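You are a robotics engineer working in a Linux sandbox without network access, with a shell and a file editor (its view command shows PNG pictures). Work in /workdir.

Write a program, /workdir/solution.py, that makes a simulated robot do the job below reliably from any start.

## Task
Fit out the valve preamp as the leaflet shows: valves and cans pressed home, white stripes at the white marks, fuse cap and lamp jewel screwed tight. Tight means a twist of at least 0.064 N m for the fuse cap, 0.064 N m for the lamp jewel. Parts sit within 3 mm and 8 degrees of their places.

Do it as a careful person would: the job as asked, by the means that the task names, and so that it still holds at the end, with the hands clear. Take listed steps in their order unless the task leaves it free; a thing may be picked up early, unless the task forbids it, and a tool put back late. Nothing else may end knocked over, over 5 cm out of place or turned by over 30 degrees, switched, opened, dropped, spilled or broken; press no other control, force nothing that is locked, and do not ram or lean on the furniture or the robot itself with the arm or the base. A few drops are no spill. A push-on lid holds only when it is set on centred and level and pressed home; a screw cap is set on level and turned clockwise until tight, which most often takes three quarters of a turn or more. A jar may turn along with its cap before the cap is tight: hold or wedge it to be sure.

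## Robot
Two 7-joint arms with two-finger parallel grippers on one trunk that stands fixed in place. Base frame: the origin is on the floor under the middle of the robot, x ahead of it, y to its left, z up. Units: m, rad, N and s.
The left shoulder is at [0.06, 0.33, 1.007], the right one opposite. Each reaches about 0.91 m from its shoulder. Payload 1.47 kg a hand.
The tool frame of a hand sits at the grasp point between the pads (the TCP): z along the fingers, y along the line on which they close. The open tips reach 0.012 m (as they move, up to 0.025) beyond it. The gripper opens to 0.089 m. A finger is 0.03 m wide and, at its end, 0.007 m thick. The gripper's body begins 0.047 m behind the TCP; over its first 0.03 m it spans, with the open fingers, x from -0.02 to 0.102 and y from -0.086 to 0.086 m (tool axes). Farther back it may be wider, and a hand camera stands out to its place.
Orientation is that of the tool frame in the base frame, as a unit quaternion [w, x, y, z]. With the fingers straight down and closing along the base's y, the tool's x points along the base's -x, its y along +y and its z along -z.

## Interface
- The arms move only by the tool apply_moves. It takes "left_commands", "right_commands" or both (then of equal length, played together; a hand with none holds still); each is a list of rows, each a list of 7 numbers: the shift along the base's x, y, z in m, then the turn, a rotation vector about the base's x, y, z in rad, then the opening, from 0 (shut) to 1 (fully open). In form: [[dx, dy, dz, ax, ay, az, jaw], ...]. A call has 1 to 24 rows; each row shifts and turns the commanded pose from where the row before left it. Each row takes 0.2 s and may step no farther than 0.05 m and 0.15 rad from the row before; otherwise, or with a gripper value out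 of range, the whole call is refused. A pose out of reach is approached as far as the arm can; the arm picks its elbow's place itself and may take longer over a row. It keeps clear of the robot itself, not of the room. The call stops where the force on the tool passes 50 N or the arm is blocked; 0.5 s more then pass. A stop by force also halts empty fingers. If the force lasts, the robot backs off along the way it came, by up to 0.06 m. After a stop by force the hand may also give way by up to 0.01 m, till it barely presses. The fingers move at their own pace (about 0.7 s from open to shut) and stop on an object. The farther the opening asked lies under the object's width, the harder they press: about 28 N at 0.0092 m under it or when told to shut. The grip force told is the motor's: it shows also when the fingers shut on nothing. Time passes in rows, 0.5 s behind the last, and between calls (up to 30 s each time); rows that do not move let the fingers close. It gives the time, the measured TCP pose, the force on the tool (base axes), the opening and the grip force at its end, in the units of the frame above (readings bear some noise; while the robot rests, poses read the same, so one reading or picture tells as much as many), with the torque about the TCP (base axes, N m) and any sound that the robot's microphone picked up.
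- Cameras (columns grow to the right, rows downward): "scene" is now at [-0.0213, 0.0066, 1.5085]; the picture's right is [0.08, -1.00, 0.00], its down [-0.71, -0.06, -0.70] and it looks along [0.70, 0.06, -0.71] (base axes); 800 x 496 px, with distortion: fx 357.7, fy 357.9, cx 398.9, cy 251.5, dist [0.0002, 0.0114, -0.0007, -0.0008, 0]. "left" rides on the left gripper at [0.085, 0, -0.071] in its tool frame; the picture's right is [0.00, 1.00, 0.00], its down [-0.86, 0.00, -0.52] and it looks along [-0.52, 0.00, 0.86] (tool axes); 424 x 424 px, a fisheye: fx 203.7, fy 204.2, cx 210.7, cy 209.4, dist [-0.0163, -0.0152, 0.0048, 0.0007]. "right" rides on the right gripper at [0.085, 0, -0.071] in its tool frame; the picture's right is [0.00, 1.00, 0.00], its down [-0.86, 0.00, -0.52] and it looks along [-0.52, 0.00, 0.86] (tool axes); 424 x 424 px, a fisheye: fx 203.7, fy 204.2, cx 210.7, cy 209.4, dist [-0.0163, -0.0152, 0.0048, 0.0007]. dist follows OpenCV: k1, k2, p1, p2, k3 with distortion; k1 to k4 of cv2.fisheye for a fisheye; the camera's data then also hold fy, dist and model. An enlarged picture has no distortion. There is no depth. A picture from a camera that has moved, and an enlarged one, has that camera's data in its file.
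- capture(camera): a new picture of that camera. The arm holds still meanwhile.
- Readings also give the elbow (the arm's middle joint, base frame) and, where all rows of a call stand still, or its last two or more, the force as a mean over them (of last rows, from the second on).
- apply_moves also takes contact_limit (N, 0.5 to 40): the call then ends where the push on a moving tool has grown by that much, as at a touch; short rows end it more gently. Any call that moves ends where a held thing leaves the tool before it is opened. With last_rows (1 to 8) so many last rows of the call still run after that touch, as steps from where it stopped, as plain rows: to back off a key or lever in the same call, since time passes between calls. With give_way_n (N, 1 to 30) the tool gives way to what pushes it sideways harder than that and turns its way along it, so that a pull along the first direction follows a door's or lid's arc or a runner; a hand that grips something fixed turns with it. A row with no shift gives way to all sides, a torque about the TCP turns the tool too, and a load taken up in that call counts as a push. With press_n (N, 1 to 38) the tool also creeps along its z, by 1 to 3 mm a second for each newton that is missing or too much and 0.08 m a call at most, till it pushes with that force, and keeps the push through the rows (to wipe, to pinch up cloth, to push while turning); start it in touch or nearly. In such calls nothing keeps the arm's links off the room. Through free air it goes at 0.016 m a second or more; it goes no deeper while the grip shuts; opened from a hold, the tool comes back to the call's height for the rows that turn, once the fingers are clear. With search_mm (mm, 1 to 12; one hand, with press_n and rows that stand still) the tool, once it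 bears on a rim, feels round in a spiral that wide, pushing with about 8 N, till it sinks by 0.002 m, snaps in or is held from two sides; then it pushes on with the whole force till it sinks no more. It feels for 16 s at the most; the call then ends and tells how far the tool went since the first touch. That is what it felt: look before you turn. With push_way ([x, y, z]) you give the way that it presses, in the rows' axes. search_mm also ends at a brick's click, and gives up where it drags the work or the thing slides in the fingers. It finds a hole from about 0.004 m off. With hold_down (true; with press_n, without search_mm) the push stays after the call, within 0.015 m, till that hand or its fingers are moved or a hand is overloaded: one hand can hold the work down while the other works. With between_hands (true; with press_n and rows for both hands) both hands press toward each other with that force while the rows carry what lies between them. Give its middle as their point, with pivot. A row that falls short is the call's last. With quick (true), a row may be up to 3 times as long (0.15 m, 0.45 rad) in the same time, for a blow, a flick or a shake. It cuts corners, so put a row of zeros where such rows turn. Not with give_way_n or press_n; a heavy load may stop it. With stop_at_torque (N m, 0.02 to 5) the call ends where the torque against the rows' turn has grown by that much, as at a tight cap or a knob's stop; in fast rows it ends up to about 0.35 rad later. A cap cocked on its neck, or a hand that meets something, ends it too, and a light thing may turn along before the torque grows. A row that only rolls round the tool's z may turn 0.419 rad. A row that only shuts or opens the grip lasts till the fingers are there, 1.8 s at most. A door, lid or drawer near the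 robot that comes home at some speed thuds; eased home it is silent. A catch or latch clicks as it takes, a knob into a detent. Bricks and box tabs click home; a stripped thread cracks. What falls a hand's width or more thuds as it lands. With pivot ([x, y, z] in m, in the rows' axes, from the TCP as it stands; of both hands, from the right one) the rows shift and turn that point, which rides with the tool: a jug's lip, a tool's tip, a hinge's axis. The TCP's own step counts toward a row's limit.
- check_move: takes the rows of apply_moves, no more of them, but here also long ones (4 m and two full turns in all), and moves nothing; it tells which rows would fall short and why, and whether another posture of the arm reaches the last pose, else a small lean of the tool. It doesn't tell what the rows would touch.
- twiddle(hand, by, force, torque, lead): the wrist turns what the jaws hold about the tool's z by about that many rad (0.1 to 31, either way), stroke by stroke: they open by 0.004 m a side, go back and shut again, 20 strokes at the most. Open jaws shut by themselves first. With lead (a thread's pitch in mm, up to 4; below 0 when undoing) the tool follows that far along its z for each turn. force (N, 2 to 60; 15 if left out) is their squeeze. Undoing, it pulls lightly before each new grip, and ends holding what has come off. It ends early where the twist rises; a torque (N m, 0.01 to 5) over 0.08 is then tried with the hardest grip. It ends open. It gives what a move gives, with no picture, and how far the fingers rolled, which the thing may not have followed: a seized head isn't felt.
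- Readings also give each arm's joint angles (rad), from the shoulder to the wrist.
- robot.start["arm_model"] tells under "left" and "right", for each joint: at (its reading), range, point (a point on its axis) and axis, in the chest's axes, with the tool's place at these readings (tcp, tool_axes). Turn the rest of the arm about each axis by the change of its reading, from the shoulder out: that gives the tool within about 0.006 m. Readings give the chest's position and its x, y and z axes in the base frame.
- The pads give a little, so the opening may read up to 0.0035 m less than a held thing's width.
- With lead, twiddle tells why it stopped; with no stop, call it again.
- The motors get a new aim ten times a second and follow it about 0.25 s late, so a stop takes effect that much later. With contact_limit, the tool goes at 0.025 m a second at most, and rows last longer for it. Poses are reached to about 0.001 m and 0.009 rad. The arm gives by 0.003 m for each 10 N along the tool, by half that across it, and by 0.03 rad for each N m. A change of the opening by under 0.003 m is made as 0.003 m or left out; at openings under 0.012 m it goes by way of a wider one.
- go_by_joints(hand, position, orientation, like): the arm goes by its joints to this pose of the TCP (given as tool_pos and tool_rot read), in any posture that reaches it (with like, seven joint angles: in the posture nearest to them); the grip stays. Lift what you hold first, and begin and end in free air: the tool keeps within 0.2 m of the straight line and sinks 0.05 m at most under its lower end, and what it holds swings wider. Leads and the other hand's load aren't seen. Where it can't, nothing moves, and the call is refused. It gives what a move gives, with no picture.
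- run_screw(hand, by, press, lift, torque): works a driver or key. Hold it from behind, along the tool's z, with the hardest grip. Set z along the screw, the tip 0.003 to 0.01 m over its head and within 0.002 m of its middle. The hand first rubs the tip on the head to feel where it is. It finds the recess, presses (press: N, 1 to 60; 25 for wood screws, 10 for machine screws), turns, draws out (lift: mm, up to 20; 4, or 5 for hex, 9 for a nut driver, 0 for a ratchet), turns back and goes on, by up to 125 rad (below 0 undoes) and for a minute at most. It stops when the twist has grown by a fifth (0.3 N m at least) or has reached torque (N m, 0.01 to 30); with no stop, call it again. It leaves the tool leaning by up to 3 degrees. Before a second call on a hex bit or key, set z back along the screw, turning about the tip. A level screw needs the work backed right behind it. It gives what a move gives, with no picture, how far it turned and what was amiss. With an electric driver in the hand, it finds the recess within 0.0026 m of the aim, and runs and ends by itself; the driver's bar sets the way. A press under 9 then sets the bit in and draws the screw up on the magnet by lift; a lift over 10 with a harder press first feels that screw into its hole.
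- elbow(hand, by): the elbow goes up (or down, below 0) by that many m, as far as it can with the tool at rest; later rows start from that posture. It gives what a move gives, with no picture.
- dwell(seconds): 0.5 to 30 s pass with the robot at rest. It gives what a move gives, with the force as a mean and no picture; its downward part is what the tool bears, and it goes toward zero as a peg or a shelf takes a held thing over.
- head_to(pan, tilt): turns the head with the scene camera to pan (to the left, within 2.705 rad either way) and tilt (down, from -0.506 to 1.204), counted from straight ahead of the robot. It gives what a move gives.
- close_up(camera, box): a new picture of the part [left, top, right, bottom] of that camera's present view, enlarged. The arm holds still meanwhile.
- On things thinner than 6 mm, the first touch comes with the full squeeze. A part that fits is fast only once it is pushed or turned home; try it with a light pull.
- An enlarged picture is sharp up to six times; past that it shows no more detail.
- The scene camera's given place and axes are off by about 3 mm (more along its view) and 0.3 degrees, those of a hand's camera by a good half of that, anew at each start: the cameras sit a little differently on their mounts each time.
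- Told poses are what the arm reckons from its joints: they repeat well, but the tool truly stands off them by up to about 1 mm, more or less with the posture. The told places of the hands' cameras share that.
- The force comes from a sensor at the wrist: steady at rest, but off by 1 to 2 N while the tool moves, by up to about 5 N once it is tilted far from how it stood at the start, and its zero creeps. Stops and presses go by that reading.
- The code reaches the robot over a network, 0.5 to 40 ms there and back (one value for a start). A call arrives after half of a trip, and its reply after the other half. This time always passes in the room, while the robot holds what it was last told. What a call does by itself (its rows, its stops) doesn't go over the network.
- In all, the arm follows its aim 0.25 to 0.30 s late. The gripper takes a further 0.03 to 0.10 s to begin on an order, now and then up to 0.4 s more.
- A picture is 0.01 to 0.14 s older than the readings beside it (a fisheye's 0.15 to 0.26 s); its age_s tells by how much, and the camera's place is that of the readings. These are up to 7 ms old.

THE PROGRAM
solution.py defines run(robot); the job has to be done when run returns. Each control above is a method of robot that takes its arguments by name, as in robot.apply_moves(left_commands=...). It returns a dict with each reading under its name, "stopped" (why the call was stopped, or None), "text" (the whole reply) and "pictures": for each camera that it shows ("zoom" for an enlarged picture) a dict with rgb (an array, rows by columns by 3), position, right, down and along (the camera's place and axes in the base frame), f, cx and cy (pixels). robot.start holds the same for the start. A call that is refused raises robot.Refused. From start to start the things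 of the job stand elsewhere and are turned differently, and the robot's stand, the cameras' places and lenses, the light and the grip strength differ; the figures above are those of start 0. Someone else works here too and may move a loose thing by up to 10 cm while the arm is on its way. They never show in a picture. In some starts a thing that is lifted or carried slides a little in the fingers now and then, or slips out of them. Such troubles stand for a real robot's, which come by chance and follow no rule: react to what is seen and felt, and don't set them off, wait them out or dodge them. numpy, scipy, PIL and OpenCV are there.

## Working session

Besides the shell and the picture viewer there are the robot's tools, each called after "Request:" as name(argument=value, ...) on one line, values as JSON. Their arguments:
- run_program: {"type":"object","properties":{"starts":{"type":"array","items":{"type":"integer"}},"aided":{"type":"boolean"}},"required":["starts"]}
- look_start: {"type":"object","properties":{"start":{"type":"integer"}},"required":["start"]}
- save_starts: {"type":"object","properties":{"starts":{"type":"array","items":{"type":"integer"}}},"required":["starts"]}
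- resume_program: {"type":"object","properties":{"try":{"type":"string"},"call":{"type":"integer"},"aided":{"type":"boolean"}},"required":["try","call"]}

Start 0 reads:
clock: 0.0
left_tool_pos: [0.3836, 0.2583, 1.0871]
left_tool_rot: [0.0, 0.001, 1.0, 0.0]
left_ft_force: [0.0, 0.0, 0.0]
left_moment: [0.0, 0.0, 0.0]
left_width: 0.0889
left_finger_force: 0.0
left_joint angles: [0.342, -0.497, -0.094, 2.162, -0.044, 1.475, -2.878]
left_elbow: [-0.027, 0.3661, 1.2889]
right_tool_pos: [0.3782, -0.1004, 1.0846]
right_tool_rot: [0.0, 0.0, 1.0, 0.0]
right_ft_force: [0.0, 0.0, 0.0]
right_moment: [0.0, 0.0, 0.0]
right_width: 0.0889
right_finger_force: 0.1
right_joint angles: [0.831, -0.295, -0.173, 2.002, -0.051, 1.429, -2.47]
right_elbow: [0.0419, -0.363, 1.3021]
chest position: [0.0, 0.0, 1.0072]
chest axes: [[1.0, -0.0004, 0.0], [0.0004, 1.0, 0.0], [0.0, 0.0, 1.0]]
head pan, tilt: [0.08, 0.792]
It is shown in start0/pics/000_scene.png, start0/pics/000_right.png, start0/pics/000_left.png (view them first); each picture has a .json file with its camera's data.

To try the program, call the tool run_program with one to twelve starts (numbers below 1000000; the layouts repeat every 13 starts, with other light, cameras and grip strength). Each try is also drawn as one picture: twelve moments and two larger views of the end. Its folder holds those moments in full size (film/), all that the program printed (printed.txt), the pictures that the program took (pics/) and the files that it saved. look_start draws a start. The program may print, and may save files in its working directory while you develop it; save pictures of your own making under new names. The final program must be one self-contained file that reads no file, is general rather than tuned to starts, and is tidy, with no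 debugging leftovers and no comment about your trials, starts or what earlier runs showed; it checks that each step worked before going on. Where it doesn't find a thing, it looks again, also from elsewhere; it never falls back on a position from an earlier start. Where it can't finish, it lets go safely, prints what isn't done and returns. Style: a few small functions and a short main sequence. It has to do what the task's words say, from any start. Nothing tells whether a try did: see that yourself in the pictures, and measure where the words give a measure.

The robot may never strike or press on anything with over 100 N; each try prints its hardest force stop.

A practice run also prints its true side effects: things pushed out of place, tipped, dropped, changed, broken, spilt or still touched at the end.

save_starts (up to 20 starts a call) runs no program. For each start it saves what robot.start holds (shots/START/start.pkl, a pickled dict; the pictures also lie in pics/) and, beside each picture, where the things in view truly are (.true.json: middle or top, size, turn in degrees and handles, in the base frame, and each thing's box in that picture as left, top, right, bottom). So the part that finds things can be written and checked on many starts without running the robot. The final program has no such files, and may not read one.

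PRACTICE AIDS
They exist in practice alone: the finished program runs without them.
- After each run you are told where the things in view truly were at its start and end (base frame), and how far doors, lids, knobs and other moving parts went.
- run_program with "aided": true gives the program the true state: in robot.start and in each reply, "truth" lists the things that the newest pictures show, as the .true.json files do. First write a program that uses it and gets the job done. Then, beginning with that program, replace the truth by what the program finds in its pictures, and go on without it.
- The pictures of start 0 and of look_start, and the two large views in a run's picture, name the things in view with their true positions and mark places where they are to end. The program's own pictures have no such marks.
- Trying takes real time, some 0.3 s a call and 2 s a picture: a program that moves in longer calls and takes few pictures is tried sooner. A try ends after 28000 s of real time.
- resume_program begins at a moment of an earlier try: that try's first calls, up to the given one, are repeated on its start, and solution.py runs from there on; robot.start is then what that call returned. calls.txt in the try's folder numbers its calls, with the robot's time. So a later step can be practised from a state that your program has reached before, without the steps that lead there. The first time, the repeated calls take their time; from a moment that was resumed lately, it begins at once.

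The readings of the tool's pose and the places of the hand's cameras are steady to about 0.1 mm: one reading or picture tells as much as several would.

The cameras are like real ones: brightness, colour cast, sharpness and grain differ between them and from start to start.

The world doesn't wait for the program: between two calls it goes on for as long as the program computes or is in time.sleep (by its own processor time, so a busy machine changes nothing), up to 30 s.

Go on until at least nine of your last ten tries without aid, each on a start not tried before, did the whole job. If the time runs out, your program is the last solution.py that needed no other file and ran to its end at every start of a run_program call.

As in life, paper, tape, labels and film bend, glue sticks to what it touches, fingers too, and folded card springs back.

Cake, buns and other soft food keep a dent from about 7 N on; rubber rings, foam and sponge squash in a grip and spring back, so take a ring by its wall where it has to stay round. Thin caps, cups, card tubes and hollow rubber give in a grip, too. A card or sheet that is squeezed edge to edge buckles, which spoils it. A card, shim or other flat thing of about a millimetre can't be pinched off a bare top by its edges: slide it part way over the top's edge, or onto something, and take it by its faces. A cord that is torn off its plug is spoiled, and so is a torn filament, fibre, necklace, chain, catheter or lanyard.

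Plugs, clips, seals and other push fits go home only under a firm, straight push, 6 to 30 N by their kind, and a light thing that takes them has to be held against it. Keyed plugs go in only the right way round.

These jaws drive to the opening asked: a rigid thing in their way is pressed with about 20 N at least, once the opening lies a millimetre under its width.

```bash
cd /workdir; ls -laR . | head -50; cat start0/pics/*.json
```

```text
.:
total 16
drwxr-xr-x  4 agent agent 4096 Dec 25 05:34 .
drwxr-xr-x 22 root  root  4096 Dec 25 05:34 ..
drwxr-xr-x  2 agent agent 4096 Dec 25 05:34 pics
drwxr-xr-x  3 agent agent 4096 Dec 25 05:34 start0

./pics:
total 8
drwxr-xr-x 2 agent agent 4096 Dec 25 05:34 .
drwxr-xr-x 4 agent agent 4096 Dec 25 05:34 ..

./start0:
total 12
drwxr-xr-x 3 agent agent 4096 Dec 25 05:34 .
drwxr-xr-x 4 agent agent 4096 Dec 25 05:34 ..
drwxr-xr-x 2 agent agent 4096 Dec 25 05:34 pics

./start0/pics:
total 1080
drwxr-xr-x 2 agent agent   4096 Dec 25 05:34 .
drwxr-xr-x 3 agent agent   4096 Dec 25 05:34 ..
-rw-r--r-- 1 agent agent    274 Jan  1  1970 000_left.json
-rw-r--r-- 1 agent agent 227346 Jan  1  1970 000_left.png
-rw-r--r-- 1 agent agent    271 Jan  1  1970 000_right.json
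-rw-r--r-- 1 agent agent 251850 Jan  1  1970 000_right.png
-rw-r--r-- 1 agent agent    277 Jan  1  1970 000_scene.json
-rw-r--r-- 1 agent agent 601337 Jan  1  1970 000_scene.png
{"position": [0.2979, 0.2578, 1.1575], "right": [0.0016, 1.0, -0.0004], "down": [0.8558, -0.0012, 0.5173], "along": [0.5173, -0.0012, -0.8558], "f": 203.7, "cx": 210.7, "cy": 209.4, "fy": 204.2, "dist": [-0.0163, -0.0152, 0.0048, 0.0007], "model": "fisheye", "age_s": 0.172}{"position": [0.2931, -0.1011, 1.1552], "right": [0.0002, 1.0, 0.0001], "down": [0.8552, -0.0002, 0.5182], "along": [0.5182, -0.0, -0.8552], "f": 203.7, "cx": 210.7, "cy": 209.4, "fy": 204.2, "dist": [-0.0163, -0.0152, 0.0048, 0.0007], "model": "fisheye", "age_s": 0.195}{"position": [-0.0213, 0.0066, 1.5085], "right": [0.0806, -0.9967, 0.0], "down": [-0.7102, -0.0575, -0.7016], "along": [0.6994, 0.0566, -0.7125], "f": 357.7, "cx": 398.9, "cy": 251.5, "fy": 357.9, "dist": [0.0002, 0.0114, -0.0007, -0.0008, 0], "model": "radial", "age_s": 0.04}
```

View /workdir/start0/pics/000_scene.png

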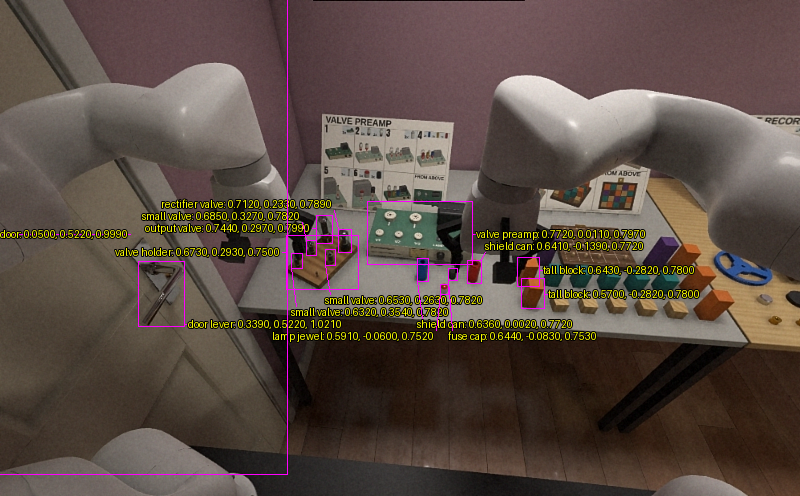

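View /workdir/start0/pics/000_right.png

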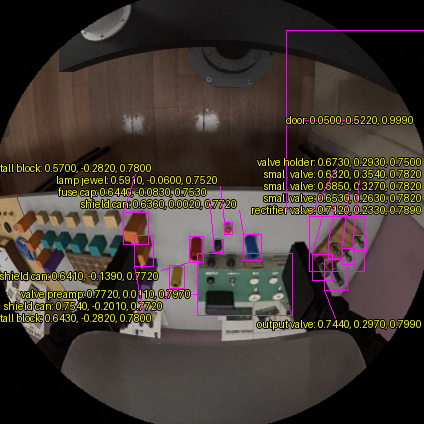

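View /workdir/start0/pics/000_left.png

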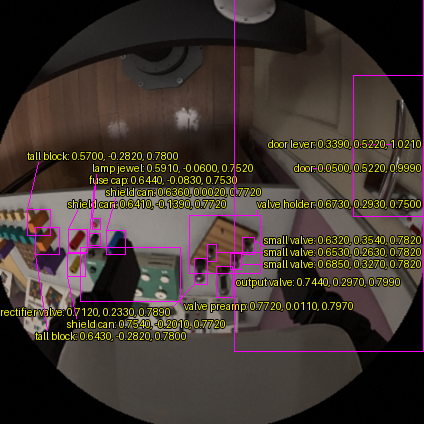

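Request:
save_starts(starts=[0,1,2,3,4,5,6,7,8,9,10,11,12])

```text
shots/0: start.pkl, pics/000_scene.true.json, pics/000_right.true.json, pics/000_left.true.json
shots/1: start.pkl, pics/000_scene.true.json, pics/000_right.true.json, pics/000_left.true.json
shots/2: start.pkl, pics/000_scene.true.json, pics/000_right.true.json, pics/000_left.true.json
shots/3: start.pkl, pics/000_scene.true.json, pics/000_right.true.json, pics/000_left.true.json
shots/4: start.pkl, pics/000_scene.true.json, pics/000_right.true.json, pics/000_left.true.json
shots/5: start.pkl, pics/000_scene.true.json, pics/000_right.true.json, pics/000_left.true.json
shots/6: start.pkl, pics/000_scene.true.json, pics/000_right.true.json, pics/000_left.true.json
shots/7: start.pkl, pics/000_scene.true.json, pics/000_right.true.json, pics/000_left.true.json
shots/8: start.pkl, pics/000_scene.true.json, pics/000_right.true.json, pics/000_left.true.json
shots/9: start.pkl, pics/000_scene.true.json, pics/000_right.true.json, pics/000_left.true.json
shots/10: start.pkl, pics/000_scene.true.json, pics/000_right.true.json, pics/000_left.true.json
shots/11: start.pkl, pics/000_scene.true.json, pics/000_right.true.json, pics/000_left.true.json
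shots/12: start.pkl, pics/000_scene.true.json, pics/000_right.true.json, pics/000_left.true.json
```

```bash
cd /workdir; nproc; free -g; python3 -c "import cv2,scipy,numpy,PIL,sys;print(sys.version,cv2.__version__,scipy.__version__,numpy.__version__)"; pip list 2>/dev/null
```

```text
2
               total        used        free      shared  buff/cache   available
Mem:               3           0           3           0           0           3
Swap:              0           0           0
3.13.15 (main, Aug  5 2026, 12:25:43) [GCC 15.3.0] 4.12.0 1.16.1 2.3.5
```

```bash
cd /workdir; ls -R shots/0; cat shots/0/pics/000_scene.true.json; echo; python3 -c "
import pickle
d=pickle.load(open('shots/0/start.pkl','rb'))
for k,v in d.items():
    if k=='pictures':
        for c,p in v.items(): print(c,{a:(b if a!='rgb' else b.shape) for a,b in p.items()})
    else: print(k,repr(v)[:3000])
"
```

```text
shots/0:
pics
start.pkl

shots/0/pics:
000_left.json
000_left.png
000_left.true.json
000_right.json
000_right.png
000_right.true.json
000_scene.json
000_scene.png
000_scene.true.json
{"time_s": 0.0, "things": [{"name": "valve preamp", "centre": [0.772, 0.011, 0.797], "size": [0.3, 0.172, 0.114], "yaw": -93.0, "tilt": 0, "foot_top_z": [0.74, 0.854], "box": [367, 201, 472, 264]}, {"name": "output valve", "centre": [0.744, 0.297, 0.799], "size": [0.044, 0.044, 0.106], "yaw": -62.0, "tilt": 0, "foot_top_z": [0.746, 0.852], "box": [316, 215, 332, 243]}, {"name": "rectifier valve", "centre": [0.712, 0.233, 0.789], "size": [0.032, 0.032, 0.086], "yaw": -167.0, "tilt": 0, "foot_top_z": [0.746, 0.832], "box": [338, 229, 351, 252]}, {"name": "small valve", "centre": [0.653, 0.263, 0.782], "size": [0.021, 0.021, 0.058], "yaw": -117.0, "tilt": 0, "foot_top_z": [0.753, 0.811], "box": [325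, 249, 335, 265]}, {"name": "small valve", "centre": [0.685, 0.327, 0.782], "size": [0.021, 0.021, 0.058], "yaw": -117.0, "tilt": 0, "foot_top_z": [0.753, 0.811], "box": [306, 240, 316, 255]}, {"name": "small valve", "centre": [0.632, 0.354, 0.782], "size": [0.021, 0.021, 0.058], "yaw": -117.0, "tilt": 0, "foot_top_z": [0.753, 0.811], "box": [291, 253, 302, 268]}, {"name": "shield can", "centre": [0.641, -0.139, 0.772], "size": [0.03, 0.03, 0.064], "yaw": -56.0, "tilt": 0, "foot_top_z": [0.74, 0.804], "box": [467, 260, 481, 283]}, {"name": "shield can", "centre": [0.754, -0.201, 0.772], "size": [0.03, 0.03, 0.064], "yaw": -79.0, "tilt": 0, "foot_top_z": [0.74, 0.804]}, {"name": "shield can", "centre": [0.636, 0.002, 0.772], "size": [0.03, 0.03, 0.064], "yaw": -104.0, "tilt": 0, "foot_top_z": [0.74, 0.804], "box": [417, 258, 428, 281]}, {"name": "fuse cap", "centre": [0.644, -0.083, 0.753], "size": [0.022, 0.022, 0.027], "yaw": -116.0, "tilt": 0, "foot_top_z": [0.74, 0.767], "box": [448, 268, 457, 280]}, {"name": "lamp jewel", "centre": [0.591, -0.06, 0.752], "size": [0.021, 0.02, 0.025], "yaw": -52.0, "tilt": 0, "foot_top_z": [0.74, 0.765], "box": [440, 284, 448, 294]}, {"name": "door lever", "centre": [0.339, 0.522, 1.021], "handles": [[0.308, 0.444, 1.022]], "moves": "turns", "axis": [0.0, -1.0, 0.0], "pivot": [0.378, 0.502, 1.02], "now": -0.0, "shut_open": [0.0, 40.0], "box": [138, 261, 184, 326]}, {"name": "tall block", "centre": [0.57, -0.282, 0.78], "size": [0.034, 0.034, 0.08], "yaw": -94.0, "tilt": 0, "foot_top_z": [0.74, 0.82], "box": [521, 278, 544, 308]}, {"name": "door", "centre": [0.05, 0.522, 0.999], "handles": [[0.322, 0.442, 0.978]], "moves": "turns", "axis": [0.0, 0.0, -1.0], "pivot": [-0.342, 0.498, 1.0], "now": 0.0, "shut_open": [0.0, 100.0], "box": [-17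, -9, 287, 474]}, {"name": "tall block", "centre": [0.643, -0.282, 0.78], "size": [0.034, 0.034, 0.08], "yaw": -87.0, "tilt": 0, "foot_top_z": [0.74, 0.82], "box": [517, 257, 539, 286]}, {"name": "valve holder", "centre": [0.673, 0.293, 0.75], "size": [0.12, 0.176, 0.02], "yaw": -117.0, "tilt": 0, "foot_top_z": [0.74, 0.76], "box": [286, 235, 358, 289]}]}
stopped None
text 'clock: 0.0\nleft_tool_pos: [0.3836, 0.2583, 1.0871]\nleft_tool_rot: [0.0, 0.001, 1.0, 0.0]\nleft_ft_force: [0.0, 0.0, 0.0]\nleft_moment: [0.0, 0.0, 0.0]\nleft_width: 0.0889\nleft_finger_force: 0.0\nleft_joint angles: [0.342, -0.497, -0.094, 2.162, -0.044, 1.475, -2.878]\nleft_elbow: [-0.027, 0.3661, 1.2889]\nright_tool_pos: [0.3782, -0.1004, 1.0846]\nright_tool_rot: [0.0, 0.0, 1.0, 0.0]\nright_ft_force: [0.0, 0.0, 0.0]\nright_moment: [0.0, 0.0, 0.0]\nright_width: 0.0889\nright_finger_force: 0.1\nright_joint angles: [0.831, -0.295, -0.173, 2.002, -0.051, 1.429, -2.47]\nright_elbow: [0.0419, -0.363, 1.3021]\nchest position: [0.0, 0.0, 1.0072]\nchest axes: [[1.0, -0.0004, 0.0], [0.0004, 1.0, 0.0], [0.0, 0.0, 1.0]]\nhead pan, tilt: [0.08, 0.792]'
clock 0.0
left_tool_pos [0.3836, 0.2583, 1.0871]
left_tool_rot [0.0, 0.001, 1.0, 0.0]
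left_ft_force [0.0, 0.0, 0.0]
left_moment [0.0, 0.0, 0.0]
left_width 0.0889
left_finger_force 0.0
left_joint angles [0.342, -0.497, -0.094, 2.162, -0.044, 1.475, -2.878]
left_elbow [-0.027, 0.3661, 1.2889]
right_tool_pos [0.3782, -0.1004, 1.0846]
right_tool_rot [0.0, 0.0, 1.0, 0.0]
right_ft_force [0.0, 0.0, 0.0]
right_moment [0.0, 0.0, 0.0]
right_width 0.0889
right_finger_force 0.1
right_joint angles [0.831, -0.295, -0.173, 2.002, -0.051, 1.429, -2.47]
right_elbow [0.0419, -0.363, 1.3021]
chest position [0.0, 0.0, 1.0072]
chest axes [[1.0, -0.0004, 0.0], [0.0004, 1.0, 0.0], [0.0, 0.0, 1.0]]
head pan, tilt [0.08, 0.792]
scene {'position': array([-0.0213,  0.0066,  1.5085]), 'right': array([ 0.0806, -0.9967,  0.    ]), 'down': array([-0.7102, -0.0575, -0.7016]), 'along': array([ 0.6994,  0.0566, -0.7125]), 'f': 357.7, 'cx': 398.9, 'cy': 251.5, 'fy': 357.9, 'dist': array([ 0.0002,  0.0114, -0.0007, -0.0008,  0.    ]), 'model': 'radial', 'age_s': 0.04, 'rgb': (496, 800, 3)}
right {'position': array([ 0.2931, -0.1011,  1.1552]), 'right': array([2.e-04, 1.e+00, 1.e-04]), 'down': array([ 8.552e-01, -2.000e-04,  5.182e-01]), 'along': array([ 0.5182, -0.    , -0.8552]), 'f': 203.7, 'cx': 210.7, 'cy': 209.4, 'fy': 204.2, 'dist': array([-0.0163, -0.0152,  0.0048,  0.0007]), 'model': 'fisheye', 'age_s': 0.195, 'rgb': (424, 424, 3)}
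left {'position': array([0.2979, 0.2578, 1.1575]), 'right': array([ 1.6e-03,  1.0e+00, -4.0e-04]), 'down': array([ 0.8558, -0.0012,  0.5173]), 'along': array([ 0.5173, -0.0012, -0.8558]), 'f': 203.7, 'cx': 210.7, 'cy': 209.4, 'fy': 204.2, 'dist': array([-0.0163, -0.0152,  0.0048,  0.0007]), 'model': 'fisheye', 'age_s': 0.172, 'rgb': (424, 424, 3)}
arm_model {'left': {'at': [0.34261, -0.49742, -0.09355, 2.16211, -0.04433, 1.47568, -2.8784], 'range': [[-3.05433, 3.05433], [-2.02458, 2.05949], [-3.05433, 3.05433], [-0.05236, 3.15905], [-3.05433, 3.05433], [-1.65806, 3.10669], [-3.05433, 3.05433]], 'point': [[0.06, 0.33, 0.0], [0.06, 0.33, 0.0], [-0.0717, 0.377, 0.2575], [-0.0268, 0.3661, 0.2824], [0.3103, 0.2784, 0.3268], [0.3103, 0.2784, 0.3268], [0.3836, 0.2585, 0.2298]], 'axis': [[0.0, 0.0, -1.0], [0.3359, 0.9419, 0.0], [0.4494, -0.1603, -0.8788], [0.2572, 0.9653, -0.0445], [-0.9608, 0.2604, 0.0954], [0.2616, 0.9652, -0.0004], [0.0005, 0.0002, 1.0]], 'slides': [False, False, False, False, False, False, False], 'tcp': [0.3836, 0.2584, 0.08], 'tool_axes': [[-1.0, 0.0014, 0.0005], [0.0014, 1.0, -0.0002], [-0.0005, -0.0002, -1.0]]}, 'right': {'at': [0.8313, -0.29548, -0.17349, 2.00259, -0.05096, 1.42995, -2.46929], 'range': [[-3.05433, 3.05433], [-2.02458, 2.05949], [-3.05433, 3.05433], [-0.05236, 3.15905], [-3.05433, 3.05433], [-1.65806, 3.10669], [-3.05433, 3.05433]], 'point': [[0.06, -0.33, 0.0], [0.06, -0.33, 0.0], [0.0025, -0.393, 0.2803], [0.0425, -0.3626, 0.2954], [0.3188, -0.1477, 0.3241], [0.3188, -0.1477, 0.3241], [0.3783, -0.1004, 0.2271]], 'axis': [[0.0, 0.0, 1.0], [-0.7388, 0.6739, 0.0], [-0.1963, -0.2152, 0.9566], [-0.6164, 0.7858, 0.0503], [0.7747, 0.6166, -0.1398], [-0.6228, 0.7824, -0.0002], [0.0005, 0.0001, -1.0]], 'slides': [False, False, False, False, False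, False, False], 'tcp': [0.3784, -0.1004, 0.0773], 'tool_axes': [[-1.0, 0.0, -0.0005], [0.0, 1.0, 0.0001], [0.0005, 0.0001, -1.0]]}}
```

```bash
cd /workdir; mkdir -p tmp; python3 -c "
import cv2,numpy as np
ims=[cv2.imread(f'shots/{i}/pics/000_scene.png') for i in range(13)]
for k in range(2):
    s=ims[k*6:k*6+6]
    cv2.imwrite(f'tmp/m{k}.png',np.vstack([np.hstack(s[i:i+2]) for i in (0,2,4)]))
"
```

```text
(no output)
```

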